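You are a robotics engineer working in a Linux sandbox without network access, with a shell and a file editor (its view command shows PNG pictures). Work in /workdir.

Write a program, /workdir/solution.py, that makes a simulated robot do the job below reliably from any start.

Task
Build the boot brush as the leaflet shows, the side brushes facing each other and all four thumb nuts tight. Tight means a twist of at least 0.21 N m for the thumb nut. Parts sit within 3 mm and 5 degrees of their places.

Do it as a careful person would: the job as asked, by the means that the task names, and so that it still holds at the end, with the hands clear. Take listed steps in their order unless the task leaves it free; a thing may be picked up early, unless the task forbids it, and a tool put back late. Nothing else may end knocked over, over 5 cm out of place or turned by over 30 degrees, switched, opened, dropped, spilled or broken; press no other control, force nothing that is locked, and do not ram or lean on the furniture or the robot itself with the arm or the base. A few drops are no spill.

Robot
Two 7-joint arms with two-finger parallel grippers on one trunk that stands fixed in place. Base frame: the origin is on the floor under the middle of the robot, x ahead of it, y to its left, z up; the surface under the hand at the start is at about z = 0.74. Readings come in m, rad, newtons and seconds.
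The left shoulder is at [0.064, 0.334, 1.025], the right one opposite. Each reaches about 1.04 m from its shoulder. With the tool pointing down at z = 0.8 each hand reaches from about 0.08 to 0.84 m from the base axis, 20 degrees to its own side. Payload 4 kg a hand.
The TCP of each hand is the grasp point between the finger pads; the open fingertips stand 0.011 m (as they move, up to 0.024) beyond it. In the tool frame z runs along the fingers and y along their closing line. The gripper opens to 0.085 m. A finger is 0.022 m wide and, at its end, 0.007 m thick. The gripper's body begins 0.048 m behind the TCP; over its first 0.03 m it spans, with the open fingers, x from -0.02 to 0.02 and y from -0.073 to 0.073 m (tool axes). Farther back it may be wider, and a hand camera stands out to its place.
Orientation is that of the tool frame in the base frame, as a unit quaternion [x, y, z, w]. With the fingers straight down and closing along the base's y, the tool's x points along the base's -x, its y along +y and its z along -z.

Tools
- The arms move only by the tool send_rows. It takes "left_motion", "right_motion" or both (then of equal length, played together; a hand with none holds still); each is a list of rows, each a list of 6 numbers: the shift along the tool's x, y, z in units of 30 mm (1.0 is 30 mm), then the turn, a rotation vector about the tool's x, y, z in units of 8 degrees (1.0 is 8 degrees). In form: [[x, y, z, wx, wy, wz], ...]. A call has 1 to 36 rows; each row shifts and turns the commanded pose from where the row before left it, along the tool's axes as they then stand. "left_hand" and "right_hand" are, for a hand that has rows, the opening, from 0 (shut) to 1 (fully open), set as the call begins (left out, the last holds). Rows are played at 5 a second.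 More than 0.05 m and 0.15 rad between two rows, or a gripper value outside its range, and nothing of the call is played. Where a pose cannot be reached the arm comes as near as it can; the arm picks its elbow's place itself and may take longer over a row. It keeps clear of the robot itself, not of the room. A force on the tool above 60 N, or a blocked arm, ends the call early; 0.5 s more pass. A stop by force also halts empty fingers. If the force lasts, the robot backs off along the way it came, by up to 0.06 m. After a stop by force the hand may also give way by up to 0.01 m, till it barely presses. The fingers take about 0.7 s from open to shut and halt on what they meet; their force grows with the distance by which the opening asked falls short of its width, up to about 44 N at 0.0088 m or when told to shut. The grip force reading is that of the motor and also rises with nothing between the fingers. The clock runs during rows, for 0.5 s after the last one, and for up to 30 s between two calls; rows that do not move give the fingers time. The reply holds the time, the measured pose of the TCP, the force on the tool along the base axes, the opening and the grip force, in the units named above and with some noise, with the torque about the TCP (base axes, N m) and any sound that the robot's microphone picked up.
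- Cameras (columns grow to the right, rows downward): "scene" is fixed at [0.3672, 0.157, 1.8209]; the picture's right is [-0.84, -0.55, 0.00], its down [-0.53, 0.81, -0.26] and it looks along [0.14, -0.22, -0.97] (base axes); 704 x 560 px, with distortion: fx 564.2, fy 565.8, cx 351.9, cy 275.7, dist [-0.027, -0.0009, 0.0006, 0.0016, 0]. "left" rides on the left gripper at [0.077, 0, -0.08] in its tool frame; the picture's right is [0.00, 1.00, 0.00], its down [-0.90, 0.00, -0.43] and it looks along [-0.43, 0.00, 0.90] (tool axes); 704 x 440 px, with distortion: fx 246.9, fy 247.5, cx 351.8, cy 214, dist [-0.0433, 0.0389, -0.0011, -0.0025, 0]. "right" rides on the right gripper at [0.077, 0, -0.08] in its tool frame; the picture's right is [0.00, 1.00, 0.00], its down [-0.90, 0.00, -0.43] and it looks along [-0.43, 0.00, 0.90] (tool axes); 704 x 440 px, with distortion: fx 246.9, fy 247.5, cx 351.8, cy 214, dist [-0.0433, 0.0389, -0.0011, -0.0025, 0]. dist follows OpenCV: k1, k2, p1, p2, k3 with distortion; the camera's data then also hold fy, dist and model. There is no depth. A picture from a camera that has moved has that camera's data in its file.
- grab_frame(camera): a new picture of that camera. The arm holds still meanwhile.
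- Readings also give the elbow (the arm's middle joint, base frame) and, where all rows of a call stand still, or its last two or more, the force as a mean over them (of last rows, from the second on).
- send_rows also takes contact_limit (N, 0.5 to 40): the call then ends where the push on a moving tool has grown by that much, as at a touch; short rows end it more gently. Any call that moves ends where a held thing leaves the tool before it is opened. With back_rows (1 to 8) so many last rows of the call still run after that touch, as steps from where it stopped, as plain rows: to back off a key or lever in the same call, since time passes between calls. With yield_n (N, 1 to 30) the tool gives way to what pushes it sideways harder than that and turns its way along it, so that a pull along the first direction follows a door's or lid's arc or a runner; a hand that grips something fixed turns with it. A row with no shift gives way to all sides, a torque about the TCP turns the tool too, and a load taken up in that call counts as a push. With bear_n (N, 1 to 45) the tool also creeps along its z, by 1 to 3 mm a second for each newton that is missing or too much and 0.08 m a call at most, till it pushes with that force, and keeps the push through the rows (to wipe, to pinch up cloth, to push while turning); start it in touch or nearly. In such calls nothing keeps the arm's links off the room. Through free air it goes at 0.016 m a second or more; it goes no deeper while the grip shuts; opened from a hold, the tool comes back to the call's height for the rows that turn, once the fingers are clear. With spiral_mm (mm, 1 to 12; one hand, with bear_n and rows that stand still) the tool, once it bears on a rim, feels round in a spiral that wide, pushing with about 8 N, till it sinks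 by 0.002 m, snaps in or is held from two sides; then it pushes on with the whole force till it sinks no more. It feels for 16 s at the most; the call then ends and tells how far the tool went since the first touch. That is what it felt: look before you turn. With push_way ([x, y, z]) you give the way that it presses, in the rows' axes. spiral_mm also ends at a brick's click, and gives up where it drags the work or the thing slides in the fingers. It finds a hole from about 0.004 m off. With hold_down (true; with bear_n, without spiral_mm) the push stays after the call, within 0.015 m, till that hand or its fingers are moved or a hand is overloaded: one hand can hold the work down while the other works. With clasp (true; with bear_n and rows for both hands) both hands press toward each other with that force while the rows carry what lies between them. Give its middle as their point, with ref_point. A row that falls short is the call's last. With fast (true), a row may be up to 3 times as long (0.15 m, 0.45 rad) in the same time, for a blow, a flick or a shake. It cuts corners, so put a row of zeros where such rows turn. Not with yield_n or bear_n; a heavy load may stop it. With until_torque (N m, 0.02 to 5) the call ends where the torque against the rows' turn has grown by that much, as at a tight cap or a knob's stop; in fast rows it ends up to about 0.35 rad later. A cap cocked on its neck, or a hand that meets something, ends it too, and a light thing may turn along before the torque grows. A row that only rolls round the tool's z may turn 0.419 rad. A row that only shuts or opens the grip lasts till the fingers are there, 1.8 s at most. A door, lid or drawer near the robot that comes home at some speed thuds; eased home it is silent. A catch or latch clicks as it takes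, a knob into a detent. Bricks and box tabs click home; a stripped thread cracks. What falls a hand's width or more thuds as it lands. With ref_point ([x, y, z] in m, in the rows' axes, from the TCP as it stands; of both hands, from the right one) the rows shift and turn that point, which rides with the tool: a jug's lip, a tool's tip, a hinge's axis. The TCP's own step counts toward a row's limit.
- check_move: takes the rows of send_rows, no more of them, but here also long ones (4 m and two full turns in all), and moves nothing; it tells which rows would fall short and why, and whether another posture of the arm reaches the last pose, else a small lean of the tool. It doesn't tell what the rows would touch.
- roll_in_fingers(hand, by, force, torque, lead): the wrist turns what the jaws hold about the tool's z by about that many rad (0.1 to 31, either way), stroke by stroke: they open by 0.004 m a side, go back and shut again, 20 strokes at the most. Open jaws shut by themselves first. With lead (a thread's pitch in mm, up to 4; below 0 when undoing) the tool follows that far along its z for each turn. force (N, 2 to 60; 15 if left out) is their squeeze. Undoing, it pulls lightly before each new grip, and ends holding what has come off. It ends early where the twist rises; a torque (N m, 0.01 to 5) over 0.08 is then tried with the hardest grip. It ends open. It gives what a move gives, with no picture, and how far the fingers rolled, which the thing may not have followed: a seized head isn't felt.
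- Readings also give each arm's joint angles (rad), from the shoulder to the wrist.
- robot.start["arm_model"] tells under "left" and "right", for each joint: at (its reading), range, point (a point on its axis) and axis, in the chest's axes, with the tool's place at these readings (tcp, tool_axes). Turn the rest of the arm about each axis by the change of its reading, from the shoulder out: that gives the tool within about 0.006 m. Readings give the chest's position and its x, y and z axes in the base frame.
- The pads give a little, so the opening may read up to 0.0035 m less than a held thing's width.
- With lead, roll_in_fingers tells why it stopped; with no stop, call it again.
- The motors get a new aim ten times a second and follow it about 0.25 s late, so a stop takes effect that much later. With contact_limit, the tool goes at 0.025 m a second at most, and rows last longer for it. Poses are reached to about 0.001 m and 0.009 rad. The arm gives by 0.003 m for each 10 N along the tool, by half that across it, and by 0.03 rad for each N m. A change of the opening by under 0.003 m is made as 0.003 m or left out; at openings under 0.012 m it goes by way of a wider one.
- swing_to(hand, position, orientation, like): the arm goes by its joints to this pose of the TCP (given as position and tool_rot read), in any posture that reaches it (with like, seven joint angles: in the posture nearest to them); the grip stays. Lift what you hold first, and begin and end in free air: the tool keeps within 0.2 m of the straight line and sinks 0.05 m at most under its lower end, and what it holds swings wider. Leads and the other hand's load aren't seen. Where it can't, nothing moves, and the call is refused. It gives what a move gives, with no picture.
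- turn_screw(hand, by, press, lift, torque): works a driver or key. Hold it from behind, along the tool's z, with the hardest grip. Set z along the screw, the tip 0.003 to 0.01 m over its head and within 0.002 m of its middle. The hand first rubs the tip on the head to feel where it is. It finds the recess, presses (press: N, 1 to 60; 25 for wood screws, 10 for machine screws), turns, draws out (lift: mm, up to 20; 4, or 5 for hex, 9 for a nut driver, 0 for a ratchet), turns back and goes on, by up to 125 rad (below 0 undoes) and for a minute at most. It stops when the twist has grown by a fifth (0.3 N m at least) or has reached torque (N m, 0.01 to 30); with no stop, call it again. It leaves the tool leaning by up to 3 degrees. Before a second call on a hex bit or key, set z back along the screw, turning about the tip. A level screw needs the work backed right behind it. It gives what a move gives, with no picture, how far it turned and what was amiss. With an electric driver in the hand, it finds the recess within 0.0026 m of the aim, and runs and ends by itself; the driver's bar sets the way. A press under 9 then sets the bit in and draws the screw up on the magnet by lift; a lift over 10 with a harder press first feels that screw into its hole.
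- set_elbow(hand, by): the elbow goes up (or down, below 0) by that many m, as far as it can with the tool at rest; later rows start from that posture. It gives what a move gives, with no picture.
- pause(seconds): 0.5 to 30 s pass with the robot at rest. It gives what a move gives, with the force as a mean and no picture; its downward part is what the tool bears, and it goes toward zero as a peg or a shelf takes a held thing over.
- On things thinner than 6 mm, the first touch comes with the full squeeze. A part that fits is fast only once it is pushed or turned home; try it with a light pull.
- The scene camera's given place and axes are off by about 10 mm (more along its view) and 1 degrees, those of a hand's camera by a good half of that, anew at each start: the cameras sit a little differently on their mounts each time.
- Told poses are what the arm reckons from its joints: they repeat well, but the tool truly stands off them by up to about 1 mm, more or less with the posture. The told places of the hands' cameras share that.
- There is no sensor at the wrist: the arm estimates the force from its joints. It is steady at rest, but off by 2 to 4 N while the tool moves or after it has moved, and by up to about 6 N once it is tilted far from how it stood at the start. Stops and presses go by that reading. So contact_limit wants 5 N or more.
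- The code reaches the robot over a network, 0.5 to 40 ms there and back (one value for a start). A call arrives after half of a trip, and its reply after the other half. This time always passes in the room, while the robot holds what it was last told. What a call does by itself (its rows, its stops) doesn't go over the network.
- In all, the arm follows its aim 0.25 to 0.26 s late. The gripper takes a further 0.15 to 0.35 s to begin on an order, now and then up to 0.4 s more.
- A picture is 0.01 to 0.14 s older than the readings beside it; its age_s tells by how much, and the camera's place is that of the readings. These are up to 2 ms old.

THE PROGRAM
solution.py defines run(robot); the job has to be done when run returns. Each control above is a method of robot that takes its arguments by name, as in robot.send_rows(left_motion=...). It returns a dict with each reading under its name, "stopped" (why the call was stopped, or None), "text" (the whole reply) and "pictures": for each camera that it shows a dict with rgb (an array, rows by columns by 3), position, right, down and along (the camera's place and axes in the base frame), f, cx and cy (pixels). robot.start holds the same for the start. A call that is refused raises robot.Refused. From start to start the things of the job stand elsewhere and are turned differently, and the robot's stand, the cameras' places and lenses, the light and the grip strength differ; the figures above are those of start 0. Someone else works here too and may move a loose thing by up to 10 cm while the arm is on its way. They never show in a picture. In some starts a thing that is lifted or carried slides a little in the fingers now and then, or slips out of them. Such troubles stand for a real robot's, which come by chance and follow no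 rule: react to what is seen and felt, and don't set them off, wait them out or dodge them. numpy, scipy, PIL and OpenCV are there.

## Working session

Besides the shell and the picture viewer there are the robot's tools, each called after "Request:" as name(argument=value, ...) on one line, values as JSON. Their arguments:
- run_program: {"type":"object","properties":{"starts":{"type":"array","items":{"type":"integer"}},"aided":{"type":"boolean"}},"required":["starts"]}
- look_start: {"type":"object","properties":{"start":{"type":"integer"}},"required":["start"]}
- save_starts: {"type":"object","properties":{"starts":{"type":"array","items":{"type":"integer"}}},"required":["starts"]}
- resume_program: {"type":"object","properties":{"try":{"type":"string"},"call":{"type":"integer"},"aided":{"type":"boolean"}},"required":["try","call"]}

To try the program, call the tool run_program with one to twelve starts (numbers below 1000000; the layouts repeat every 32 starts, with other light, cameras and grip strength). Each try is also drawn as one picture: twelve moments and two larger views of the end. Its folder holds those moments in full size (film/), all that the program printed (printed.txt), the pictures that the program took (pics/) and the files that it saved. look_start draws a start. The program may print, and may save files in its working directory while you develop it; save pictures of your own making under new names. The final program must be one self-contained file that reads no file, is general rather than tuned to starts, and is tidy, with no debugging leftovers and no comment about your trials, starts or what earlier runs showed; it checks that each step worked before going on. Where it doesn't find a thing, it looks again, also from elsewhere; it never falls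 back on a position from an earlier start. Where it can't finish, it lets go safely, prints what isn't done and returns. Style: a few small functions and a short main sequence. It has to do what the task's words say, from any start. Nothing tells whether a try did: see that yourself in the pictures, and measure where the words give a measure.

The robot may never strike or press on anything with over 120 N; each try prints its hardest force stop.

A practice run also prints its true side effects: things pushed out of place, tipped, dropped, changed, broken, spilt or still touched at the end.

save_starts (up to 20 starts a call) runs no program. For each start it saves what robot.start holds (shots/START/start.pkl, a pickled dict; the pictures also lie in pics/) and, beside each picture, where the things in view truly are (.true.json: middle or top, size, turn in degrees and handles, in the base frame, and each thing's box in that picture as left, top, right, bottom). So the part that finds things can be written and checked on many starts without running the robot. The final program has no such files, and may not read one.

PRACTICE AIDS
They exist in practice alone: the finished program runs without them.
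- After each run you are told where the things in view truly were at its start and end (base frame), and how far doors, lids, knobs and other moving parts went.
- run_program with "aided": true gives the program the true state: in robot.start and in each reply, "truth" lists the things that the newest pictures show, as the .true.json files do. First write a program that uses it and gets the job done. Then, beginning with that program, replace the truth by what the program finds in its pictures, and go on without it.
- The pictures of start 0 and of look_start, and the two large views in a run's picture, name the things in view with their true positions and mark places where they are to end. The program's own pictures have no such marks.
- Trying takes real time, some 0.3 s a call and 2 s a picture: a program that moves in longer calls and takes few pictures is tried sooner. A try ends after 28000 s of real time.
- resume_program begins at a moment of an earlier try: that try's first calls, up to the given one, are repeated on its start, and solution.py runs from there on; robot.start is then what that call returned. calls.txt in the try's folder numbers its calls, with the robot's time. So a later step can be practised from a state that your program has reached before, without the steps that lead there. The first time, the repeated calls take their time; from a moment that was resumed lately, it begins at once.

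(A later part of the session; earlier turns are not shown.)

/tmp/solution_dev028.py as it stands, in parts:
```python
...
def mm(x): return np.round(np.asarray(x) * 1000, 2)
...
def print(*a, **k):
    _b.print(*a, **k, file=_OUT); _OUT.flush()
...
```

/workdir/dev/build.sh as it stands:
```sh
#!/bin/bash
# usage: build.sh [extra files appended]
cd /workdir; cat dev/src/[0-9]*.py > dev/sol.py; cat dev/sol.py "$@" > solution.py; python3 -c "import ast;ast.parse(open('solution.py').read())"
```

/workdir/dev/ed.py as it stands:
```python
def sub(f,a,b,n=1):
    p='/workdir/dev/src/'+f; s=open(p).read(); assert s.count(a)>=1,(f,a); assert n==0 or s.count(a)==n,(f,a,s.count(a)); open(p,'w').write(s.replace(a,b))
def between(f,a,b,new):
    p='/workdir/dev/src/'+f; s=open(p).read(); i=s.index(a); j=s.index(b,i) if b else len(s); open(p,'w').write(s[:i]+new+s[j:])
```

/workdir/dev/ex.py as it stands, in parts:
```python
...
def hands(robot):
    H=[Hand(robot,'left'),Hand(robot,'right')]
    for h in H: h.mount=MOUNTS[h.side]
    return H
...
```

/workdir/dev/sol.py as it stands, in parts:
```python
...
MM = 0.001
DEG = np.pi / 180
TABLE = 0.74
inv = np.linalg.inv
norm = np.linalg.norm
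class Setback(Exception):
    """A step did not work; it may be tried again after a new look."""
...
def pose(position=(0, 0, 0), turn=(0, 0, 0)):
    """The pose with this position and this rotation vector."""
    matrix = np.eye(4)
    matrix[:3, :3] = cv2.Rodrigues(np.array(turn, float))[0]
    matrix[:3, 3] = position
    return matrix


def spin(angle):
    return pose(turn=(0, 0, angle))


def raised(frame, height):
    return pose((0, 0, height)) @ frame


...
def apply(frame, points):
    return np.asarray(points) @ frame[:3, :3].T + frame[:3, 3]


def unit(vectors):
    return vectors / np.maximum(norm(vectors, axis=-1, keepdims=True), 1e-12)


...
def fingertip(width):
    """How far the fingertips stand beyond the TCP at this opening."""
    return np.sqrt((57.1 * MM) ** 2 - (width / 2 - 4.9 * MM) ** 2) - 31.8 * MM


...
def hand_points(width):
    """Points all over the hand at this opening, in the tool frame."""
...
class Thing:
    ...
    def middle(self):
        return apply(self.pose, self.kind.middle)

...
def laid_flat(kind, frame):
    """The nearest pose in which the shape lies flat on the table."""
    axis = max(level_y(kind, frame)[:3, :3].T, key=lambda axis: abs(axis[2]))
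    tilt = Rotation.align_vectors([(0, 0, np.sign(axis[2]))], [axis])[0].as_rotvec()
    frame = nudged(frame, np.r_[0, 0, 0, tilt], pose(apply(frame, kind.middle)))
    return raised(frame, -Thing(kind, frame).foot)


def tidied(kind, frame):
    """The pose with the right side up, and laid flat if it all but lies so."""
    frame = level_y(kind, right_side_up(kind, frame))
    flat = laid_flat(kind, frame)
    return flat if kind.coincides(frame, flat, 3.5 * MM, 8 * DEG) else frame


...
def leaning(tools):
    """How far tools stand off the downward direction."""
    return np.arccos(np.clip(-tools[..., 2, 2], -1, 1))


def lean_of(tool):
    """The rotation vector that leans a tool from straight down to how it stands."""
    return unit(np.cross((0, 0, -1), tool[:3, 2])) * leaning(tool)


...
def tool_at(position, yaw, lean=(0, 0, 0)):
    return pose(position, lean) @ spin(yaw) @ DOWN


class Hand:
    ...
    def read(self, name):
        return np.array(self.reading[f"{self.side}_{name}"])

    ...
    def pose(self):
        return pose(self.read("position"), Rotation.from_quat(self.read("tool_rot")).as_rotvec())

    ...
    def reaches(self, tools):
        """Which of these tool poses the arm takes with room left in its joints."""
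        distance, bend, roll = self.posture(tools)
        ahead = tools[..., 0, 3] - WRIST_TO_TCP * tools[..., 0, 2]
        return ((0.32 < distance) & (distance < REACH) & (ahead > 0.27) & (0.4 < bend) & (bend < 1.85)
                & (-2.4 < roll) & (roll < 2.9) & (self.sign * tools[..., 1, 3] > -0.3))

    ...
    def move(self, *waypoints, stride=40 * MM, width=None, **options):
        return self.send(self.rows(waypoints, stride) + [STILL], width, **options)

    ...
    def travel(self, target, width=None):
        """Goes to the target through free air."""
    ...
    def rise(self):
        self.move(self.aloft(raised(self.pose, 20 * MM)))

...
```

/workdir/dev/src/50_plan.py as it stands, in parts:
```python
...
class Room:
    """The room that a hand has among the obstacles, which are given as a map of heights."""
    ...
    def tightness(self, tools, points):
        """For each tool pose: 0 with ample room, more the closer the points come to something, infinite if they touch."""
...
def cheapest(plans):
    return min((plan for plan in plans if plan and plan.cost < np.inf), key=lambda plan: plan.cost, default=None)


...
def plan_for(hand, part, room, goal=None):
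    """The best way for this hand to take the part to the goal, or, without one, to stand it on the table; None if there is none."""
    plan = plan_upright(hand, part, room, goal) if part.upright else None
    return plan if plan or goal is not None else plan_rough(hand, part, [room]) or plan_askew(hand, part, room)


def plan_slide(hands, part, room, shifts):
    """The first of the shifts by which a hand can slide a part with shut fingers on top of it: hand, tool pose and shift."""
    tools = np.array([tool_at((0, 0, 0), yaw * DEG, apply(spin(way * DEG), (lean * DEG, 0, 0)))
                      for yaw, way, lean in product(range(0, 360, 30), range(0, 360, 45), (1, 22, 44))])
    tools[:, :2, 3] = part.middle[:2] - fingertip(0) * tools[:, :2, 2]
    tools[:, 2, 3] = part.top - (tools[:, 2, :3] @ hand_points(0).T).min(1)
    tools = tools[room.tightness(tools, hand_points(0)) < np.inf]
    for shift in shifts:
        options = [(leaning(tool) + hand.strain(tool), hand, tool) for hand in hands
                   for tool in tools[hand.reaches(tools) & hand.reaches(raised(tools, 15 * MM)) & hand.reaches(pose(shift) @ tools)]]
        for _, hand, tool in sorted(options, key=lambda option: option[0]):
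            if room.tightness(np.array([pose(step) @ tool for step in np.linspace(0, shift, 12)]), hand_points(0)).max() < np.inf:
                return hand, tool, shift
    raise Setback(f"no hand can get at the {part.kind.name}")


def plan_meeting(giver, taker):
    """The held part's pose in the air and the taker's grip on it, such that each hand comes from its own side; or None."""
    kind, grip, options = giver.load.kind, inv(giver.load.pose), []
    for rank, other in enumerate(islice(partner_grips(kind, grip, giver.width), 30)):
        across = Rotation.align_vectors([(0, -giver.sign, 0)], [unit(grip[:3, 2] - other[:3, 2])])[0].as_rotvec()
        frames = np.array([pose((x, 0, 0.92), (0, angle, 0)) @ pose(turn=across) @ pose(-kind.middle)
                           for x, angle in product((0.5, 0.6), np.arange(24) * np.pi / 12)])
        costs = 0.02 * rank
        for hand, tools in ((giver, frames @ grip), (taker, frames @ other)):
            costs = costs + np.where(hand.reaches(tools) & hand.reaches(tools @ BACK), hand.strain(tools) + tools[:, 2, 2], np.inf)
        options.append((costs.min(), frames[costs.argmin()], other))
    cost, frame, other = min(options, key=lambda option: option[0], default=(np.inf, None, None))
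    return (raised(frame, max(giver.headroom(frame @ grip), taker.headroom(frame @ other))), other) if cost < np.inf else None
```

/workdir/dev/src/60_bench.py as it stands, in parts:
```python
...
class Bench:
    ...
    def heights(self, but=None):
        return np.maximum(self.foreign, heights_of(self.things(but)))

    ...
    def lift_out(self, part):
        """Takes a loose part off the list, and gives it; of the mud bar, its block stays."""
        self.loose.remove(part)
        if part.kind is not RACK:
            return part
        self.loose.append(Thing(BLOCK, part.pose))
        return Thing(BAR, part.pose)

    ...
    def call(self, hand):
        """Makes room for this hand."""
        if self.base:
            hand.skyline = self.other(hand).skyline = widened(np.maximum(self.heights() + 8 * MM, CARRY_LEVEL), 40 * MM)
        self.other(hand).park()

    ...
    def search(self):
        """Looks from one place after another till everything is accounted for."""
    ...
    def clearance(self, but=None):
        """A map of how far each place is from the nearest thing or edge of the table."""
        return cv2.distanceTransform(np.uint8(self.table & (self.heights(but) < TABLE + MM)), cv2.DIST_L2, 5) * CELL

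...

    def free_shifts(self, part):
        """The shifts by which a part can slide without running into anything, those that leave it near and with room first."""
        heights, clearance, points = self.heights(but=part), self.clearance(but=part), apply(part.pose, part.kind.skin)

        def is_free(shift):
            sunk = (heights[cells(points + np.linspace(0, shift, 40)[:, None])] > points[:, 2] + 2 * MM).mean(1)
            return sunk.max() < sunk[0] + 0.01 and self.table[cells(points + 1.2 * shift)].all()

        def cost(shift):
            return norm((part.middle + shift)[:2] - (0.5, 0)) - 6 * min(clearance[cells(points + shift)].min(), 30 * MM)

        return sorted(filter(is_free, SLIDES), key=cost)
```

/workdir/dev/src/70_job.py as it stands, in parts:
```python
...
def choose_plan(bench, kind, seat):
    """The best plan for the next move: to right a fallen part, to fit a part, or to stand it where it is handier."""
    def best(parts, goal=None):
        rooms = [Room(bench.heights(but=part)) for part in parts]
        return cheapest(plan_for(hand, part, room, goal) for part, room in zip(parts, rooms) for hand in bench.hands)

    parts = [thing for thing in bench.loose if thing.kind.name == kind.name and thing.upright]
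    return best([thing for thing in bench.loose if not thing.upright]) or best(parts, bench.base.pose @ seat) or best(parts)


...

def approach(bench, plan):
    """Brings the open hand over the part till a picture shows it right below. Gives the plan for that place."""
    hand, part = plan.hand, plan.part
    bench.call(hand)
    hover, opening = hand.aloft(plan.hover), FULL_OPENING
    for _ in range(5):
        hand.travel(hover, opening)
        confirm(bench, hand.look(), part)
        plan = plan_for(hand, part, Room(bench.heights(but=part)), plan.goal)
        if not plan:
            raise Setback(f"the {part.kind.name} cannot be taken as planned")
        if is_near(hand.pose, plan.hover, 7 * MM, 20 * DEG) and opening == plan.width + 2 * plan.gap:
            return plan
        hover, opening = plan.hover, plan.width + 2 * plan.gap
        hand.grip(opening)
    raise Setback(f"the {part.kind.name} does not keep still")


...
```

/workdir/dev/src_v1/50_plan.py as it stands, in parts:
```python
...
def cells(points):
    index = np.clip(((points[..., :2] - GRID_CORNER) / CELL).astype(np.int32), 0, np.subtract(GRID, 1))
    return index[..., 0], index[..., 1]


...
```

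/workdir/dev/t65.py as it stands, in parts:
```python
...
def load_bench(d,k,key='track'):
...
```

```bash
cd /workdir/dev; python3 - <<'E'
from ed import *
import re
s=open('src/60_bench.py').read()
s=s[:s.index('    def free_shifts(')]+'''    def way_out(self, part):
        """The shifts that lead a part, step by step and round everything else, to the nearest handy place with room."""
        shifts = np.moveaxis(np.mgrid[-40:41, -40:41, :1][..., 0], 0, -1) * 10 * MM
        points = apply(part.pose, part.kind.skin) + shifts[:, :, None]
        room = self.clearance(but=part)[cells(points)].min(-1)
        sunk = np.where(self.table, self.heights(but=part), np.inf)[cells(points)] > points[..., 2] + 2 * MM
        handy = np.any([norm((part.middle + shifts - hand.shoulder)[..., :2], axis=-1) < 0.66 for hand in self.hands], axis=0)
        tolls = 1 + 2 * (room < 10 * MM) + 1000 * sunk.mean(-1)
        costs = np.where(handy & (room > 25 * MM) & (norm(shifts, axis=-1) > 30 * MM), 0, 1e6)
        for _ in range(80):
            costs = np.minimum(costs, tolls + cv2.erode(costs, np.ones((3, 3))))
        way = [(40, 40)]
        while 0 < costs[way[-1]] < 1e6:
            way.append(min(product(*(range(max(k - 1, 0), min(k + 2, 81)) for k in way[-1])), key=costs.__getitem__))
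        return [shifts[cell] for cell in way]

'''
s=re.sub(r'SLIDES = .*\n','',s)
open('src/60_bench.py','w').write(s)
between('50_plan.py','def plan_slide(','def plan_meeting(','''def plan_slide(hands, part, room, way):
    """The hand that can slide a part farthest along this way, and its poses there, with the shut fingers on top of the part."""
    tools = np.array([tool_at((0, 0, 0), yaw * DEG, apply(spin(side * DEG), (lean * DEG, 0, 0)))
                      for yaw, side, lean in product(range(0, 360, 30), range(0, 360, 45), (1, 22, 44))])
    tools[:, :2, 3] = part.middle[:2] - fingertip(0) * tools[:, :2, 2]
    tools[:, 2, 3] = part.top - (tools[:, 2, :3] @ hand_points(0).T).min(1)
    paths = np.array([pose(shift) @ tools for shift in way])
    clear = np.array([room.tightness(step, hand_points(0)) < np.inf for step in paths])
    lengths = np.array([np.cumprod(clear & hand.reaches(paths) & hand.reaches(raised(paths, 15 * MM)), axis=0).sum(0) for hand in hands])
    side, best = np.unravel_index((lengths - leaning(tools)).argmax(), lengths.shape)
    if lengths[side, best] < 3:
        raise Setback(f"no hand can get at the {part.kind.name}")
    return hands[side], paths[:lengths[side, best], best]


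''')
between('70_job.py','    parts = [thing for thing in bench.loose if thing.kind.name == kind.name and thing.upright]','def approach(','''    fallen = [thing for thing in bench.loose if not thing.upright]
    parts = [thing for thing in bench.loose if thing.kind.name == kind.name and thing.upright]
    return best(fallen) or best(parts, bench.base.pose @ seat) or best([] if fallen else parts)


def slide_clear(bench, kind):
    """Presses the shut fingers on a part that no hand can take, and slides it to where it is nearer or has more room."""
    part = min((thing for thing in bench.loose if thing.kind is kind or not thing.upright), key=lambda thing: thing.upright, default=None)
    if not part:
        raise Setback(f"no {kind.name} is found that a hand can take")
    hand, tools = plan_slide(bench.hands, part, Room(bench.heights(but=part)), bench.way_out(part))
    bench.call(hand)
    hand.travel(raised(tools[0], 15 * MM), 0)
    bench.strays.append(bench.lift_out(part))
    for tool, following in zip(tools[::2], [*tools[2::2], tools[-1]]):
        touched = hand.move(raised(tool, part.middle[2] - part.top - 15 * MM), stride=3 * MM, contact_limit=7)
        depth = hand.pose[2, 3] - tool[2, 3] - 5 * MM
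        if not touched or hand.move(raised(tool, depth), raised(following, depth), stride=5 * MM, contact_limit=20):
            break
    hand.rise()
    bench.search()


''')
sub('70_job.py','''    """The best plan for the next move: to right a fallen part, to fit a part, or to stand it where it is handier."""''','''    """The best plan for the next move, if any: to right a fallen part, to fit a part, or to stand it where it is handier."""''')
E
cat ed.py; grep -n "def slide_clear" -A3 src/70_job.py; grep -c "def approach" src/70_job.py; grep -c "def plan_meeting" src/50_plan.py
bash build.sh; cat > t75.py <<'E'
from t65 import *
for d,k in (('353',42),('358',44),('346',100)):
    b,L,st=load_bench('/workdir/runs/031_start'+d,k,'state')
    th=[t for t in b.loose if not t.upright][0]
    for it in range(4):
        t0=time.time(); sh=b.way_out(th); t1=time.time()
        print(np.round(np.array(sh)[:,:2]*100).astype(int).tolist())
        try: h,tools=plan_slide(b.hands,th,Room(b.heights(but=th)),sh)
        except Setback as e: print(d,len(sh),e); break
        shift=(tools[-1]-tools[0])[:3,3]
        print(d,mm(th.middle),len(sh),len(tools),'->',h.side,mm(tools[0][:3,3]),'lean',np.round(lean_of(tools[0])/DEG),mm(shift),round(t1-t0,1),round(time.time()-t1,1))
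        th.pose=tidied(th.kind,laid_flat(th.kind,pose(shift)@th.pose))
        p=cheapest(plan_for(h,th,Room(b.heights(but=th))) for h in b.hands)
        if p: print('   plan',p.hand.side,p.cost); break
E
OMP_NUM_THREADS=1 python3 t75.py
```

```text
def sub(f,a,b,n=1):
    p='/workdir/dev/src/'+f; s=open(p).read(); assert s.count(a)>=1,(f,a); assert n==0 or s.count(a)==n,(f,a,s.count(a)); open(p,'w').write(s.replace(a,b))
def between(f,a,b,new):
    p='/workdir/dev/src/'+f; s=open(p).read(); i=s.index(a); j=s.index(b,i) if b else len(s); open(p,'w').write(s[:i]+new+s[j:])
116:def slide_clear(bench, kind):
117-    """Presses the shut fingers on a part that no hand can take, and slides it to where it is nearer or has more room."""
118-    part = min((thing for thing in bench.loose if thing.kind is kind or not thing.upright), key=lambda thing: thing.upright, default=None)
119-    if not part:
1
1
[[0, 0], [1, -1], [2, -2], [3, -1], [3, 0], [4, 1], [4, 2], [4, 3], [5, 4], [5, 5], [5, 6], [5, 7], [5, 8], [6, 9], [6, 10], [6, 11], [5, 12], [4, 12], [3, 12], [2, 13], [1, 13], [0, 14], [-1, 14], [-2, 14], [-3, 14], [-4, 15], [-5, 15], [-6, 14], [-7, 13], [-8, 12], [-9, 11], [-10, 10], [-11, 9], [-12, 8], [-13, 7], [-14, 6], [-15, 7]]
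353 [861.95 307.78 747.72] 37 37 -> left [849.62 295.46 782.1 ] lean [ 31. -31.   0.] [-150.   70.    0.] 0.0 0.9
   plan left 5.514587584729435
[[0, 0], [-1, 0], [-2, -1], [-3, -1]]
358 [457.54 -96.06 742.  ] 4 4 -> left [457.54 -96.5  769.22] lean [ 1. -0.  0.] [-30. -10.   0.] 0.0 0.1
   plan left 5.617085021105248
[[0, 0], [-1, 0], [-2, -1], [-3, -1], [-4, -2], [-5, -3], [-6, -4], [-7, -5], [-8, -6], [-9, -7]]
346 10 no hand can get at the thumb nut
```

```bash
cd /workdir/dev; cat > t76.py <<'E'
from t65 import *
b,L,st=load_bench('/workdir/runs/031_start346',100,'state')
part=[t for t in b.loose if not t.upright][0]; room=Room(b.heights(but=part)); way=b.way_out(part)
print(mm(apply(inv(b.base.pose),part.middle)),part.top, np.round((inv(b.base.pose)@part.pose)[:3,2],2))
P=list(product(range(0, 360, 30), range(0, 360, 45), (1, 22, 44)))
tools = np.array([tool_at((0, 0, 0), yaw * DEG, apply(spin(side * DEG), (lean * DEG, 0, 0))) for yaw, side, lean in P])
tools[:, :2, 3] = part.middle[:2] - fingertip(0) * tools[:, :2, 2]
tools[:, 2, 3] = part.top - (tools[:, 2, :3] @ hand_points(0).T).min(1)
paths = np.array([pose(shift) @ tools for shift in way])
clear = np.array([room.tightness(step, hand_points(0)) < np.inf for step in paths])
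for k in np.flatnonzero(clear[0]): print(P[k],clear[:,k].astype(int),[h.reaches(paths[:,k]).astype(int) for h in b.hands])
H=b.heights(but=part); i,j=cells(part.middle); print(np.round((H[i-16:i+16,j-14:j+10]-TABLE)*1000).astype(int))
E
python3 t76.py
```

```text
[-95.4   65.75  47.58] 0.8020962548177528 [ 0.91 -0.13 -0.39]
(0, 0, 44) [1 0 1 1 1 1 1 1 1 1] [array([0, 0, 0, 0, 0, 0, 0, 0, 0, 0]), array([1, 1, 1, 1, 1, 1, 1, 1, 1, 1])]
(180, 0, 44) [1 0 1 1 1 1 1 1 1 1] [array([0, 0, 0, 0, 0, 0, 0, 0, 0, 0]), array([1, 1, 1, 1, 1, 1, 1, 1, 1, 1])]
[[12 12 12 12 12 12 12 12 12 12 12 12 12 12 12 12 12 12 89 89 89 89 89 89]
 [12 12 12 12 12 12 12 12 12 12 12 12 12 12 12 12 12 12 89 89 89 89 89 89]
 [12 12 12 12 12 12 12 12 12 12 12 12 12 12 12 12 12 12 89 89 89 89 89 89]
 [12 12 12 12 12 12 12 12 12 12 12 12 12 12 12 12 12 89 89 89 89 89 89 89]
 [12 12 12 12 12 12 12 12 12 12 12 12 12 12 12 12 12 89 89 89 89 89 89 89]
 [12 12 12 12 12 12 12 12 12 12 12 12 12 12 12 12 12 89 89 89 89 89 89 89]
 [12 12 12 12 12 12 12 12 12 12 12 12 12 12 12 12 12 89 89 89 89 89 89 89]
 [12 12 12 12 12 12 12 12 12 12 12 12 12 12 12 12 12 12 12 12 12 89 89 89]
 [12 12 41 41 41 41 41 12 12 12 12 12 12 12 12 12 12 12 12 12 12 86 86 86]
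 [12 12 41 41 41 41 41 41 41 41 41 12 12 12 12 12 12 12 12 12 12 86 86 86]
 [12 12 41 41 41 41 41 41 41 41 41 12 12 12 12 12 12 12 12 12 86 86 86 86]
 [12 41 41 41 41 41 41 41 41 41 41 12 12 12 12 12 12 12 12 12 86 86 86 86]
 [12 41 41 41 58 58 41 41 41 41 41 12 12 12 12 12 12 12 12 12 86 86 86 86]
 [12 41 41 41 58 60 60 41 41 41 41 12 12 12 12 12 12 12 12 12 86 86 86 86]
 [12 41 41 41 58 60 60 41 41 41 41 12 12 12 12 12 12 12 12 12 86 86 86 86]
 [12 41 41 41 58 60 60 41 41 41 12 12 12 12 12 12 12 12 12 12 86 86 86 86]
 [41 41 41 58 58 60 60 41 41 41 12 12 12 12 12 12 12 12 12 12 86 86 86 86]
 [41 41 41 58 60 60 41 41 41 41 12 12 12 12 12 12 12 12 12 12 86 86 86 86]
 [41 41 41 58 60 60 41 41 41 41 12 12 12 12 12 12 12 12 12 86 86 86 86 86]
 [12 12 12 58 60 60 41 41 41 41 12 12 12 12 12 12 12 12 12 86 86 86 86 86]
 [12 12 12 58 60 60 12 12 12 12 12 12 12 12 12 12 12 12 12 86 86 86 86 86]
 [12 12 12 58 60 60 12 12 12 12 12 12 12 12 12 12 12 12 12 86 86 86 86 86]
 [12 12 12 58 60 60 12 12 12 12 12 12 12 12 12 12 12 12 12 12 12 29 29 86]
 [12 12 12 58 60 60 12 12 12 12 12 12 12 12 12 12 12 12 12 12 12 29 29 29]
 [12 12 58 60 60 58 12 12 12 12 12 12 12 12 12 12 12 12 12 12 12 29 53 53]
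 [12 12 58 60 60 12 12 12 12 12 12 12 12 12 12 12 12 12 12 12 12 29 53 53]
 [12 12 58 60 60 12 12 12 12 12 12 12 12 12 12 12 12 12 12 12 29 29 53 53]
 [12 12 58 60 60 12 12 12 12 12 12 12 12 12 12 12 12 12 12 12 29 29 53 53]
 [12 12 58 60 60 12 12 12 12 12 12 12 12 12 12 12 12 12 12 12 29 53 53 53]
 [12 12 58 60 60 12 12 12 12 12 12 12 12 12 12 12 12 12 12 12 29 53 53 53]
 [12 12 60 60 60 12 12 12 12 12 12 12 12 12 12 12 12 12 12 12 29 53 53 53]
 [12 12 60 60 58 12 12 12 12 12 12 12 12 12 12 12 12 12 12 12 29 53 53 53]]
```

```bash
cd /workdir/dev; python3 - <<'E'
from ed import *
sub('50_plan.py',"room.tightness(step, hand_points(0)) < np.inf for step in paths","room.tightness(step, hand_points(0)) < np.inf for step in raised(paths, 3 * MM)")
E
bash build.sh; OMP_NUM_THREADS=1 python3 t75.py 2>&1 | grep -v '^\[\['; sed -i 's/_wrap(.plan_slide.*/_wrap("plan_slide",after=lambda r,b,h,p,room,way:f"{r[0].side} {show(r[1][0])} lean {np.round(lean_of(r[1][0])\/DEG)} steps {len(r[1])}\/{len(way)} to {mm(r[1][-1][:3,3])}")/' trace.py; tail -1 trace.py; cd ..; bash dev/build.sh dev/dbg.py dev/resume.py dev/trace.py
```

```text
353 [861.95 307.78 747.72] 37 37 -> left [849.62 295.46 782.1 ] lean [ 31. -31.   0.] [-150.   70.    0.] 0.1 0.9
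   plan left 5.514587584729435
358 [457.54 -96.06 742.  ] 4 4 -> left [457.54 -96.5  769.22] lean [ 1. -0.  0.] [-30. -10.   0.] 0.1 0.1
   plan left 5.617085021105248
346 10 no hand can get at the thumb nut
_wrap("plan_slide",after=lambda r,b,h,p,room,way:f"{r[0].side} {show(r[1][0])} lean {np.round(lean_of(r[1][0])/DEG)} steps {len(r[1])}/{len(way)} to {mm(r[1][-1][:3,3])}")
```

```bash
cd /workdir/dev; python3 - <<'E'
from ed import *
sub('50_plan.py',"room.tightness(step, hand_points(0)) < np.inf for step in raised(paths, 3 * MM)","room.tightness(step, hand_points(0)) < np.inf for step in paths")
sub('50_plan.py',"product(range(0, 360, 30), range(0, 360, 45), (1, 22, 44))","product(range(0, 360, 30), range(0, 360, 30), (1, 20, 40, 55))")
E
bash build.sh; OMP_NUM_THREADS=1 python3 t75.py 2>&1 | grep -v '^\[\['
```

```text
353 [861.95 307.78 747.72] 37 37 -> left [847.98 315.85 782.72] lean [-20. -35.  -0.] [-150.   70.    0.] 0.1 2.2
   plan left 5.514587584729435
358 [457.54 -96.06 742.  ] 4 4 -> left [457.54 -96.5  769.22] lean [ 1. -0.  0.] [-30. -10.   0.] 0.0 0.2
   plan left 5.617085021105248
346 [500.94 -98.54 787.58] 10 10 -> right [ 500.94 -119.09  834.52] lean [55. -0.  0.] [-90. -70.   0.] 0.1 0.5
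   plan right 4.61500089598081
```

```bash
cd /workdir; cat >> dev/resume.py <<'E'
_cp=choose_plan
def choose_plan(b,kind,seat):
    p=_cp(b,kind,seat)
    return None if p and p.part.upright and any(not t.upright for t in b.loose) else p
E
bash dev/build.sh dev/dbg.py dev/resume.py dev/trace.py
```

```text
(no output)
```

Request:
resume_program(try="runs/031_start346", call=334, aided=true)

```text
start 346: the program ran to its end; ended at 1372 s after 200 calls; force stops 0; side effects: none; picture: runs/035_start346/film.png
truly, at the start (base frame, m): boot brush base middle [0.577, -0.032, 0.79], turned -8.0 degrees; sole brush middle [0.554, 0.305, 0.759], turned -114.0 degrees; sole brush middle [0.419, 0.239, 0.759], turned -121.0 degrees; sole brush middle [0.586, 0.168, 0.759], turned -50.0 degrees; mud bar middle [0.713, 0.221, 0.771], turned -118.0 degrees; side brush middle [0.544, 0.424, 0.76], turned 99.0 degrees; side brush middle [0.563, -0.24, 0.76], turned -95.0 degrees; post spacer middle [0.605, -0.311, 0.757], turned -136.0 degrees; post spacer middle [0.416, -0.421, 0.757], turned -142.0 degrees; post spacer middle [0.78, -0.244, 0.757], turned -68.0 degrees; post spacer middle [0.397, -0.218, 0.757], turned 67.0 degrees; thumb nut middle [0.621, -0.449, 0.748], turned 136.0 degrees; thumb nut middle [0.491, -0.344, 0.748], turned 9.0 degrees; thumb nut middle [0.473, -0.419, 0.748], turned 87.0 degrees; thumb nut middle [0.58, -0.381, 0.748], turned -8.0 degrees; bar block middle [0.713, 0.221, 0.753], turned -28.0 degrees
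truly, at the end (base frame, m): boot brush base middle [0.577, -0.032, 0.79], turned -8.0 degrees; sole brush middle [0.589, 0.047, 0.773], turned 172.0 degrees; sole brush middle [0.58, -0.014, 0.773], turned 172.0 degrees; sole brush middle [0.572, -0.076, 0.773], turned -8.0 degrees; mud bar middle [0.565, -0.126, 0.777], turned 172.0 degrees; side brush middle [0.494, -0.008, 0.809], turned -7.0 degrees; side brush middle [0.663, -0.032, 0.809], turned 172.0 degrees; post spacer middle [0.488, 0.053, 0.771], turned -143.0 degrees; post spacer middle [0.669, -0.094, 0.772], turned -117.0 degrees; post spacer middle [0.686, 0.025, 0.772], turned -31.0 degrees; post spacer middle [0.471, -0.066, 0.771], turned 90.0 degrees; thumb nut middle [0.621, -0.449, 0.748], turned 136.0 degrees; thumb nut middle [0.491, -0.344, 0.748], turned 9.0 degrees; thumb nut middle [0.501, -0.099, 0.786], turned 147.0 degrees; thumb nut middle [0.58, -0.381, 0.748], turned -8.0 degrees
```

Request:
resume_program(try="runs/031_start353", call=134, aided=true)

```text
start 353: the program ran to its end; ended at 898 s after 233 calls; force stops 0; side effects: none; picture: runs/036_start353/film.png
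truly, at the start (base frame, m): boot brush base middle [0.579, 0.044, 0.79], turned -170.0 degrees; sole brush middle [0.549, 0.392, 0.759], turned -133.0 degrees; sole brush middle [0.46, 0.334, 0.759], turned 86.0 degrees; sole brush middle [0.675, 0.372, 0.759], turned -84.0 degrees; mud bar middle [0.822, 0.322, 0.771], turned -102.0 degrees; side brush middle [0.618, 0.254, 0.76], turned -99.0 degrees; side brush middle [0.603, -0.192, 0.76], turned 176.0 degrees; post spacer middle [0.776, -0.233, 0.757], turned -127.0 degrees; post spacer middle [0.772, -0.122, 0.757], turned 114.0 degrees; post spacer middle [0.769, 0.059, 0.757], turned -134.0 degrees; post spacer middle [0.538, -0.339, 0.757], turned 162.0 degrees; thumb nut middle [0.764, -0.287, 0.748], turned -141.0 degrees; thumb nut middle [0.47, -0.367, 0.748], turned 120.0 degrees; thumb nut middle [0.685, -0.207, 0.748], turned 100.0 degrees; thumb nut middle [0.633, -0.355, 0.748], turned -60.0 degrees
truly, at the end (base frame, m): boot brush base middle [0.569, 0.042, 0.79], turned -171.0 degrees; sole brush middle [0.563, 0.085, 0.773], turned -171.0 degrees; sole brush middle [0.572, 0.023, 0.773], turned -171.0 degrees; sole brush middle [0.582, -0.038, 0.773], turned 9.0 degrees; mud bar middle [0.553, 0.137, 0.777], turned -171.0 degrees; side brush middle [0.618, 0.254, 0.76], turned -99.0 degrees; side brush middle [0.603, -0.192, 0.76], turned 176.0 degrees; post spacer middle [0.776, -0.233, 0.757], turned -127.0 degrees; post spacer middle [0.772, -0.122, 0.757], turned 114.0 degrees; post spacer middle [0.769, 0.059, 0.757], turned -134.0 degrees; post spacer middle [0.538, -0.339, 0.757], turned 162.0 degrees; thumb nut middle [0.764, -0.287, 0.748], turned -141.0 degrees; thumb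 nut middle [0.47, -0.367, 0.748], turned 120.0 degrees; thumb nut middle [0.685, -0.207, 0.748], turned 100.0 degrees; thumb nut middle [0.633, -0.355, 0.748], turned -60.0 degrees
```

```bash
cd /workdir; grep -v "^      " runs/035_start346/log.txt | grep -v "(fitted)\|_hand': 1.0" | cut -c1-170 | head -50; echo -----;  grep -v "^      " runs/036_start353/log.txt | grep -v "(fitted)\|_hand': 1.0" | cut -c1-170 | head -56
```

```text
  survey [v-1 cpu0.0] 
  draw_base_near [v-1 cpu0.1] [579.79 -12.97 740.  ] h82.20 s0.00
== 10 thumb nut
  choose_plan [v-1 cpu4.7] None
  plan_slide [v-1 cpu0.5] right [ 500.94 -119.09  834.52] h-135.19 s125.00 lean [55. -0.  0.] steps 9/9 to [ 420.94 -189.09  834.52]
    #1 t755 r 20 {'right_hand': 0.0} p[ 499.6 -119.2  849.4] w0.0 F[ 1.2 -2.8 -0.7]     
    #2 t758 r 16 {'contact_limit': 7} p[ 501.2 -119.3  816.5] w0.0 F[ 0.7 -1.9 -0.1] STOP stopped in row 14 (right hand): the force on the tool change    
    #3 t760 r 8 {'contact_limit': 20} p[ 480.3 -128.8  811. ] w0.0 F[ 1.5 -1.8 -0.8]     
    #4 t762 r 4 {'contact_limit': 7} p[ 480.1 -129.3  806.5] w0.0 F[-1.6 -2.1  3.5]     
    #5 t763 r 4  p[ 480.4 -128.7  888.2] w0.0 F[ 1.3 -2.3 -1.3]     
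  track_down thumb nut [ 498.85 -105.83  790.83] h73.96 s113.18 at [500.94 -98.54 787.58]
  locate [v3 cpu2.6] thumb nut [ 498.63 -105.53  790.33] h76.60 s116.98 foot 29.9 upright False true-est [ 0.67 -0.63  0.41] yaw 147.0 tilt 118
  track_down [v3 cpu3.7] True fitted 10->10
== 10 thumb nut
  choose_plan [v3 cpu4.3] None
  plan_slide [v3 cpu0.5] right [ 500.33 -118.93  833.29] h-135.19 s125.00 lean [55. -0.  0.] steps 9/9 to [ 420.33 -188.93  833.29]
    #15 t799 r 16 {'right_hand': 0.0} p[ 500.5 -119.6  848.7] w0.0 F[ 2.2 -2.4  0.7]     
    #16 t802 r 16 {'contact_limit': 7} p[ 500.6 -119.   815.9] w0.0 F[ 1.8 -2.3  0.4] STOP stopped in row 14 (right hand): the force on the tool change    
    #17 t804 r 8 {'contact_limit': 20} p[ 480.2 -128.5  810.5] w0.0 F[ 2.2 -2.5  0.2]     
    #18 t806 r 4 {'contact_limit': 7} p[ 480.5 -129.4  804.6] w0.0 F[ 2.  -1.4  0.8]     
    #19 t807 r 4  p[ 479.9 -128.7  889.1] w0.0 F[ 2.6 -2.8  0.2]     
  track_down thumb nut [ 498.63 -105.53  790.33] h76.60 s116.98 at [500.33 -98.37 786.59]
  locate [v7 cpu2.9] thumb nut [ 498.74 -105.06  789.66] h76.64 s115.37 foot 29.4 upright False true-est [ 0.54 -1.19  0.87] yaw 147.0 tilt 119
  track_down [v7 cpu4.0] True fitted 10->10
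== 10 thumb nut
  choose_plan [v7 cpu4.6] None
  plan_slide [v7 cpu0.5] right [ 500.46 -118.36  832.94] h-135.19 s125.00 lean [55. -0.  0.] steps 9/9 to [ 420.46 -188.36  832.94]
    #29 t843 r 16 {'right_hand': 0.0} p[ 500.5 -118.1  848.3] w0.0 F[ 2.4 -1.9  0.4]     
    #30 t847 r 16 {'contact_limit': 7} p[ 500.8 -118.7  815.9] w0.0 F[ 1.8 -2.8  1.2] STOP stopped in row 14 (right hand): the force on the tool change    
    #31 t849 r 8 {'contact_limit': 20} p[ 479.6 -127.8  811. ] w0.0 F[ 2.7 -2.3 -0.5]     
    #32 t850 r 4 {'contact_limit': 7} p[ 480.5 -127.7  803.5] w0.0 F[ 1.5 -2.1 -0.1]     
    #33 t851 r 4  p[ 480.1 -128.3  888.7] w0.0 F[ 2.6 -1.8 -0.5]     
  track_down thumb nut [ 498.74 -105.06  789.66] h76.64 s115.37 at [500.46 -97.81 786.13]
  locate [v11 cpu2.9] thumb nut [ 499.25 -105.    789.04] h80.05 s117.91 foot 28.4 upright False true-est [ 0.49 -1.18  0.82] yaw 146.0 tilt 119
  track_down [v11 cpu4.0] True fitted 10->10
== 10 thumb nut
  choose_plan [v11 cpu4.3] None
  plan_slide [v11 cpu0.5] right [ 500.51 -118.37  831.82] h-135.19 s125.00 lean [55. -0.  0.] steps 9/9 to [ 420.51 -188.37  831.82]
    #43 t888 r 16 {'right_hand': 0.0} p[ 500.5 -118.   846.9] w0.0 F[ 1.7 -2.4  0.1]     
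    #44 t891 r 16 {'contact_limit': 7} p[ 500.3 -118.6  815.6] w0.0 F[ 1.1 -2.7  0.5] STOP stopped in row 13 (right hand): the force on the tool change    
    #45 t893 r 8 {'contact_limit': 20} p[ 480.  -127.9  811. ] w0.0 F[ 3.2 -1.   0.7]     
    #46 t894 r 4 {'contact_limit': 7} p[ 480.5 -127.8  802.8] w0.0 F[ 1.2 -1.7  0.1]     
    #47 t895 r 4  p[ 480.7 -128.4  888.2] w0.0 F[ 2.5 -2.8 -1.1]     
  track_down thumb nut [ 499.25 -105.    789.04] h80.05 s117.91 at [500.51 -97.82 785.18]
  locate [v15 cpu2.4] thumb nut [ 499.81 -106.1   790.44] h82.71 s115.71 foot 30.2 upright False true-est [ 0.25 -0.27 -0.86] yaw 147.0 tilt 119
  track_down [v15 cpu3.5] True fitted 10->10
== 10 thumb nut
  choose_plan [v15 cpu4.5] None
  plan_slide [v15 cpu0.5] right [ 500.75 -119.28  833.65] h-135.19 s125.00 lean [55. -0.  0.] steps 9/9 to [ 420.75 -189.28  833.65]
    #57 t931 r 15 {'right_hand': 0.0} p[ 500.4 -119.8  849. ] w0.0 F[ 1.6 -3.9 -0.4]     
-----
  survey [v-1 cpu0.0] 
  draw_base_near [v-1 cpu0.1] [572.01  24.2  740.  ] h-80.79 s0.00
== 3 mud bar
  choose_plan [v-1 cpu0.5] None
  plan_slide [v-1 cpu2.3] left [847.98 315.85 782.72] h-67.00 s140.00 lean [-20. -35.  -0.] steps 37/37 to [697.98 385.85 782.72]
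    #1 t308 l 25 {'left_hand': 0.0} p[848.6 316.1 797.3] w0.0 F[-2.2 -0.1  0. ]     
    #2 t311 l 14 {'contact_limit': 7} p[849.1 315.  776.4] w0.0 F[-3.1 -1.3  0.3] STOP stopped in row 11 (left hand): the force on the tool changed    
    #3 t313 l 9 {'contact_limit': 20} p[866.5 295.8 770.8] w0.0 F[-2.1 -0.7  0.6]     
    #4 t314 l 5 {'contact_limit': 7} p[869.2 296.5 769.3] w0.0 F[-1.7  0.1  1.6] STOP stopped in row 5 (left hand): the force on the tool changed     
    #5 t317 l 8 {'contact_limit': 20} p[879.5 314.6 769.6] w0.0 F[-2.  -1.7  5.5]     
    #6 t318 l 5 {'contact_limit': 7} p[879.2 314.9 769.6] w0.0 F[-0.2 -0.2 -0.5] STOP stopped in row 5 (left hand): the force on the tool changed     
    #7 t320 l 8 {'contact_limit': 20} p[889.6 333.5 769.5] w0.0 F[-2.8 -2.6  4.8]     
    #8 t322 l 5 {'contact_limit': 7} p[889.9 334.4 769.5] w0.0 F[-4.5  0.4  1.9] STOP stopped in row 5 (left hand): the force on the tool changed     
    #9 t324 l 8 {'contact_limit': 20} p[899.9 355.8 769.4] w0.0 F[-2.  -1.4  4.3]     
    #10 t325 l 5 {'contact_limit': 7} p[899.7 355.7 769.5] w0.0 F[-2.8 -0.9 -0.2] STOP stopped in row 5 (left hand): the force on the tool changed     
    #11 t327 l 8 {'contact_limit': 20} p[900.  377.7 769.4] w0.0 F[-1.2  0.7  6.3]     
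    #12 t329 l 5 {'contact_limit': 7} p[899.9 377.6 769.5] w0.0 F[-0.5 -0.2  0.7] STOP stopped in row 5 (left hand): the force on the tool changed     
    #13 t331 l 8 {'contact_limit': 20} p[899.9 396.5 769.4] w0.0 F[-1.9  0.4  7. ]     
    #14 t333 l 5 {'contact_limit': 7} p[899.4 396.5 769.5] w0.0 F[-1.9  0.4  1.3] STOP stopped in row 5 (left hand): the force on the tool changed     
    #15 t335 l 8 {'contact_limit': 20} p[909.4 416.7 769.3] w0.0 F[-1.   0.4  3.8]     
    #16 t336 l 4 {'contact_limit': 7} p[909.2 416.7 769.4] w0.0 F[-2.2 -0.1  0.6] STOP stopped in row 4 (left hand): the force on the tool changed     
    #17 t338 l 8 {'contact_limit': 20} p[900.6 436.5 769.5] w0.0 F[-0.6 -0.3  5.8]     
    #18 t340 l 5 {'contact_limit': 7} p[900.4 436.5 769.4] w0.0 F[ 0.1 -0.3 12. ]     
    #19 t341 l 4  p[898.2 435.2 869.2] w0.0 F[-1.9  0.6 -0.5]     
  track_down mud bar [889.79 295.51 741.78] h-113.59 s78.95 at [861.95 307.78 747.72]
  locate [v3 cpu9.3] mud bar [928.26 432.14 742.  ] h70.61 s90.00 foot 0.0 upright False true-est [-0.01 -0.43  0.  ] yaw -109.0 tilt 90
  track_down [v3 cpu10.7] True fitted 3->3
== 3 mud bar
  choose_plan [v3 cpu0.2] None
  plan_slide [v3 cpu1.3] left [885.05 450.49 771.75] h-173.00 s140.00 lean [-20. -35.  -0.] steps 20/20 to [695.05 380.49 771.75]
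    #28 t374 l 19 {'left_hand': 0.0} p[884.  449.8 786.1] w0.0 F[-1.6  0.4 -0.3]     
    #29 t377 l 12 {'contact_limit': 7} p[884.8 451.3 769.5] w0.0 F[-1.7 -0.2  0.7] STOP stopped in row 10 (left hand): the force on the tool changed    
    #30 t379 l 8 {'contact_limit': 20} p[867.2 450.3 769.3] w0.0 F[ 1.1 -0.8  4.1]     
    #31 t380 l 6 {'contact_limit': 7} p[866.5 449.8 769.5] w0.0 F[-1.8  0.5  1.5] STOP stopped in row 4 (left hand): the force on the tool changed     
    #32 t382 l 8 {'contact_limit': 20} p[846.  450.  769.4] w0.0 F[1.8 0.2 3.8]     
    #33 t383 l 6 {'contact_limit': 7} p[845.2 450.2 769.6] w0.0 F[-2.5 -1.3  1. ] STOP stopped in row 3 (left hand): the force on the tool changed     
    #34 t386 l 8 {'contact_limit': 20} p[826.6 460.5 769.6] w0.0 F[0.7 0.  5.4]     
    #35 t387 l 6 {'contact_limit': 7} p[825.6 461.1 769.7] w0.0 F[0.4 0.9 2.5] STOP stopped in row 4 (left hand): the force on the tool changed     
    #36 t389 l 7 {'contact_limit': 20} p[806.6 461.7 769.4] w0.0 F[0.2 1.1 3.4]     
    #37 t390 l 6 {'contact_limit': 7} p[805.8 461.6 769.6] w0.0 F[-1.7  1.6  1.7] STOP stopped in row 4 (left hand): the force on the tool changed     
    #38 t392 l 8 {'contact_limit': 20} p[785.7 458.8 769.5] w0.0 F[-0.3 -0.6  4.7]     
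    #39 t393 l 6 {'contact_limit': 7} p[784.5 459.3 769.5] w0.0 F[-1.8  1.4  2.1] STOP stopped in row 3 (left hand): the force on the tool changed     
    #40 t396 l 9 {'contact_limit': 20} p[766.1 441.4 769.5] w0.0 F[-1.   1.4  6.1]     
    #41 t397 l 6 {'contact_limit': 7} p[765.5 441.3 769.6] w0.0 F[-1.5  1.4  1.3] STOP stopped in row 4 (left hand): the force on the tool changed     
    #42 t399 l 9 {'contact_limit': 20} p[745.8 419.6 769.4] w0.0 F[-0.2  1.4  6.9]     
    #43 t400 l 6 {'contact_limit': 7} p[744.7 419.2 769.4] w0.0 F[-0.7  1.7  2.1] STOP stopped in row 3 (left hand): the force on the tool changed     
    #44 t403 l 9 {'contact_limit': 20} p[726.  399.7 769.4] w0.0 F[ 0.7 -0.6  8.2]     
    #45 t404 l 6 {'contact_limit': 7} p[725.4 399.4 769.6] w0.0 F[-2.2  0.1  2.6] STOP stopped in row 4 (left hand): the force on the tool changed     
    #46 t406 l 9 {'contact_limit': 20} p[704.4 380.9 765.8] w0.0 F[0.7 0.4 2.9]     
    #47 t407 l 5 {'contact_limit': 7} p[703.9 380.6 765.4] w0.0 F[-0.9 -0.6  1.9] STOP stopped in row 3 (left hand): the force on the tool changed     
    #48 t409 l 6 {'contact_limit': 20} p[698.4 380.8 765.5] w0.0 F[2.8 0.  7.1]     
    #49 t410 l 4  p[696.4 380.8 878.5] w0.0 F[-1.1  0.9 -0.2]     
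  track_down mud bar [928.26 432.14 742.  ] h70.61 s90.00 at [899.01 442.43 742.  ]
  locate [v7 cpu10.1] mud bar [721.84 399.28 742.  ] h59.48 s90.00 foot 0.0 upright False true-est [ 0.46 -0.53  0.  ] yaw -121.0 tilt 90
  track_down [v7 cpu11.6] True fitted 3->3
== 3 mud bar
```

```bash
cd /workdir/dev; python3 - <<'E'
from ed import *
sub('50_plan.py','''    """The hand that can slide a part farthest along this way, and its poses there, with the shut fingers on top of the part."""
''','''    """The hand that can slide a part farthest along this way, and its poses there, with the shut fingers on top of the part."""
    if not part.kind.period:    # a round part is swept along from behind
        way = [*np.outer((-26 * MM, -13 * MM), unit(sum(way[:3]))), *way]
''')
sub('50_plan.py','lengths[side, best] < 3','lengths[side, best] < 4')
sub('70_job.py','''        touched = hand.move(raised(tool, part.middle[2] - part.top - 15 * MM), stride=3 * MM, contact_limit=7)
        depth = hand.pose[2, 3] - tool[2, 3] - 5 * MM
        if not touched or hand.move(''','''        hand.move(raised(tool, part.middle[2] - part.top - 15 * MM), stride=3 * MM, contact_limit=7)
        depth = hand.pose[2, 3] - tool[2, 3] - 5 * MM
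        if hand.move(''')
E
bash build.sh; OMP_NUM_THREADS=1 python3 t75.py 2>&1 | grep -v '^\[\['; cd ..;  grep -v "^      " runs/036_start353/log.txt | grep -v "(fitted)\|^    #" | cut -c1-170 | tail -n +13 | head -50; bash dev/build.sh dev/dbg.py dev/resume.py dev/trace.py
```

```text
353 [861.95 307.78 747.72] 37 37 -> left [847.98 315.85 782.72] lean [-20. -35.  -0.] [-150.   70.    0.] 0.1 2.0
   plan left 5.514587584729435
358 [457.54 -96.06 742.  ] 4 4 -> left [457.54 -96.5  769.22] lean [ 1. -0.  0.] [-30. -10.   0.] 0.1 0.3
   plan left 5.617085021105248
346 [500.94 -98.54 787.58] 10 12 -> right [ 525.61 -110.87  838.13] lean [55. -0.  0.] [-114.67  -78.22    0.  ] 0.2 0.8
   plan right 3.162275111727366
  locate [v7 cpu10.1] mud bar [721.84 399.28 742.  ] h59.48 s90.00 foot 0.0 upright False true-est [ 0.46 -0.53  0.  ] yaw -121.0 tilt 90
  track_down [v7 cpu11.6] True fitted 3->3
== 3 mud bar
  choose_plan [v7 cpu0.3] left mud bar at [721.84 399.28 742.  ] h59.48 s90.00 lean 90/0 off [ 0.   20.36 31.  ] w46+8 goal None cost 5.50
  observe [v8 cpu0.2] 12
  seen_at [v8 cpu0.0] True mud bar edges 0.82 [0.18 0.   0.17] [-0.    0.05  0.  ] true-est [ 0.21 -0.62  0.  ] yaw -121.0 tilt 90
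  observe [v9 cpu0.1] 12
  seen_at [v9 cpu0.0] True mud bar edges 0.82 [-0.13  0.    0.08] [ 0.   -0.03 -0.  ] true-est [ 0.21 -0.45  0.  ] yaw -121.0 tilt 90
  approach [v9 cpu1.3] left mud bar at [722.08 399.19 742.  ] h59.50 s90.00 lean 90/0 off [ 0.   20.36 31.  ] w46+8 goal None cost 5.48 true-est [ 0.21 -0.45  0.  ] yaw -
  plan_meeting [v9 cpu0.4] [600.    21.92 898.08] h0.00 s45.00 giver [599.33  14.71 934.71] h0.00 s135.00 taker [648.67 -12.89 932.89] h0.00 s135.00
  resting_pose [v9 cpu0.2] [ 480. -180.  732.] h30.00 s0.00 can_stand True
  observe [v10 cpu0.3] 12
  seen_at [v10 cpu0.0] False mud bar edges 0.35 [-0.88  2.    0.  ] [ 0.    0.   -0.61] true-est [-11.24  19.71 -21.  ] yaw -150.0 tilt 90
  fit_part SETBACK the mud bar is not where it should be
Setback: the mud bar is not where it should be.
== recover
  place_base [v11 cpu0.7] True edges 0.74 [0.33 0.16 0.  ] [0.   0.   0.01]
  track_down mud bar [ 480. -180.  732.] h30.00 s0.00 at [ 480. -180.  763.]
  locate [v15 cpu8.8] mud bar [ 451.79 -132.12  742.  ] h-150.03 s90.00 foot 0.0 upright False true-est [-0.28 -0.03  0.  ] yaw -150.0 tilt 90
  track_down [v15 cpu10.2] True fitted 3->3
== 3 mud bar
  choose_plan [v15 cpu0.4] left mud bar at [ 451.79 -132.12  742.  ] h-150.03 s90.00 lean 90/0 off [ -0.   -20.36  31.  ] w46+8 goal None cost 5.49
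  observe [v16 cpu0.3] 12
  seen_at [v16 cpu0.0] True mud bar edges 0.84 [-0.41  0.   -0.55] [-0.   -0.06 -0.  ] true-est [-0.39 -0.72  0.  ] yaw -150.0 tilt 90
  observe [v17 cpu0.1] 12
  seen_at [v17 cpu0.0] True mud bar edges 0.93 [0.32 0.   0.25] [0.   0.05 0.  ] true-est [-0.21 -0.33  0.  ] yaw -150.0 tilt 90
  approach [v17 cpu1.4] left mud bar at [ 451.72 -131.81  742.  ] h-150.02 s90.00 lean 90/0 off [ -0.   -20.36  31.  ] w46+8 goal None cost 5.49 true-est [-0.21 -0.33  0.
  fit_part SETBACK the fingers missed the mud bar
Setback: the fingers missed the mud bar.
== recover
  place_base [v18 cpu0.7] True edges 0.77 [-0.28 -0.11  0.  ] [ 0.  0. -0.]
  track_down mud bar [ 451.72 -131.81  742.  ] h-150.02 s90.00 at [ 467.21 -158.67  742.  ]
  locate [v22 cpu9.3] mud bar [ 496.62 -202.31  742.  ] h34.75 s90.00 foot 0.0 upright False true-est [ 0.05 -0.16  0.  ] yaw -145.0 tilt 90
  track_down [v22 cpu10.7] True fitted 3->3
== 3 mud bar
  choose_plan [v22 cpu0.4] right mud bar at [ 496.62 -202.31  742.  ] h34.75 s90.00 lean 90/0 off [ -0.   -20.36  31.  ] w46+8 goal None cost 5.49
  observe [v23 cpu0.2] 12
  seen_at [v23 cpu0.0] True mud bar edges 0.89 [0.31 0.   0.04] [ 0.   -0.02  0.  ] true-est [-0.16 -0.36  0.  ] yaw -145.0 tilt 90
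  observe [v24 cpu0.1] 12
  seen_at [v24 cpu0.0] True mud bar edges 0.94 [-0.56  0.   -0.18] [-0.    0.05 -0.  ] true-est [0.17 0.09 0.  ] yaw -145.0 tilt 90
  approach [v24 cpu1.0] right mud bar at [ 496.48 -202.57  742.  ] h34.73 s90.00 lean 90/0 off [ -0.   -20.36  31.  ] w46+8 goal None cost 5.43 true-est [0.17 0.09 0.  ] 
  fit_part SETBACK the fingers missed the mud bar
Setback: the fingers missed the mud bar.
== recover
  place_base [v25 cpu0.7] True edges 0.74 [0.15 0.02 0.  ] [ 0.    0.   -0.02]
  track_down mud bar [ 496.48 -202.57  742.  ] h34.73 s90.00 at [ 478.83 -177.09  742.  ]
  locate [v29 cpu9.4] mud bar [ 499.78 -203.62  742.  ] h34.84 s90.00 foot 0.0 upright False true-est [-0.07  0.18  0.  ] yaw -145.0 tilt 90
  track_down [v29 cpu10.9] True fitted 3->3
== 3 mud bar
  choose_plan [v29 cpu0.4] right mud bar at [ 499.78 -203.62  742.  ] h34.84 s90.00 lean 90/0 off [ -0.   -20.36  31.  ] w46+8 goal None cost 5.49
```

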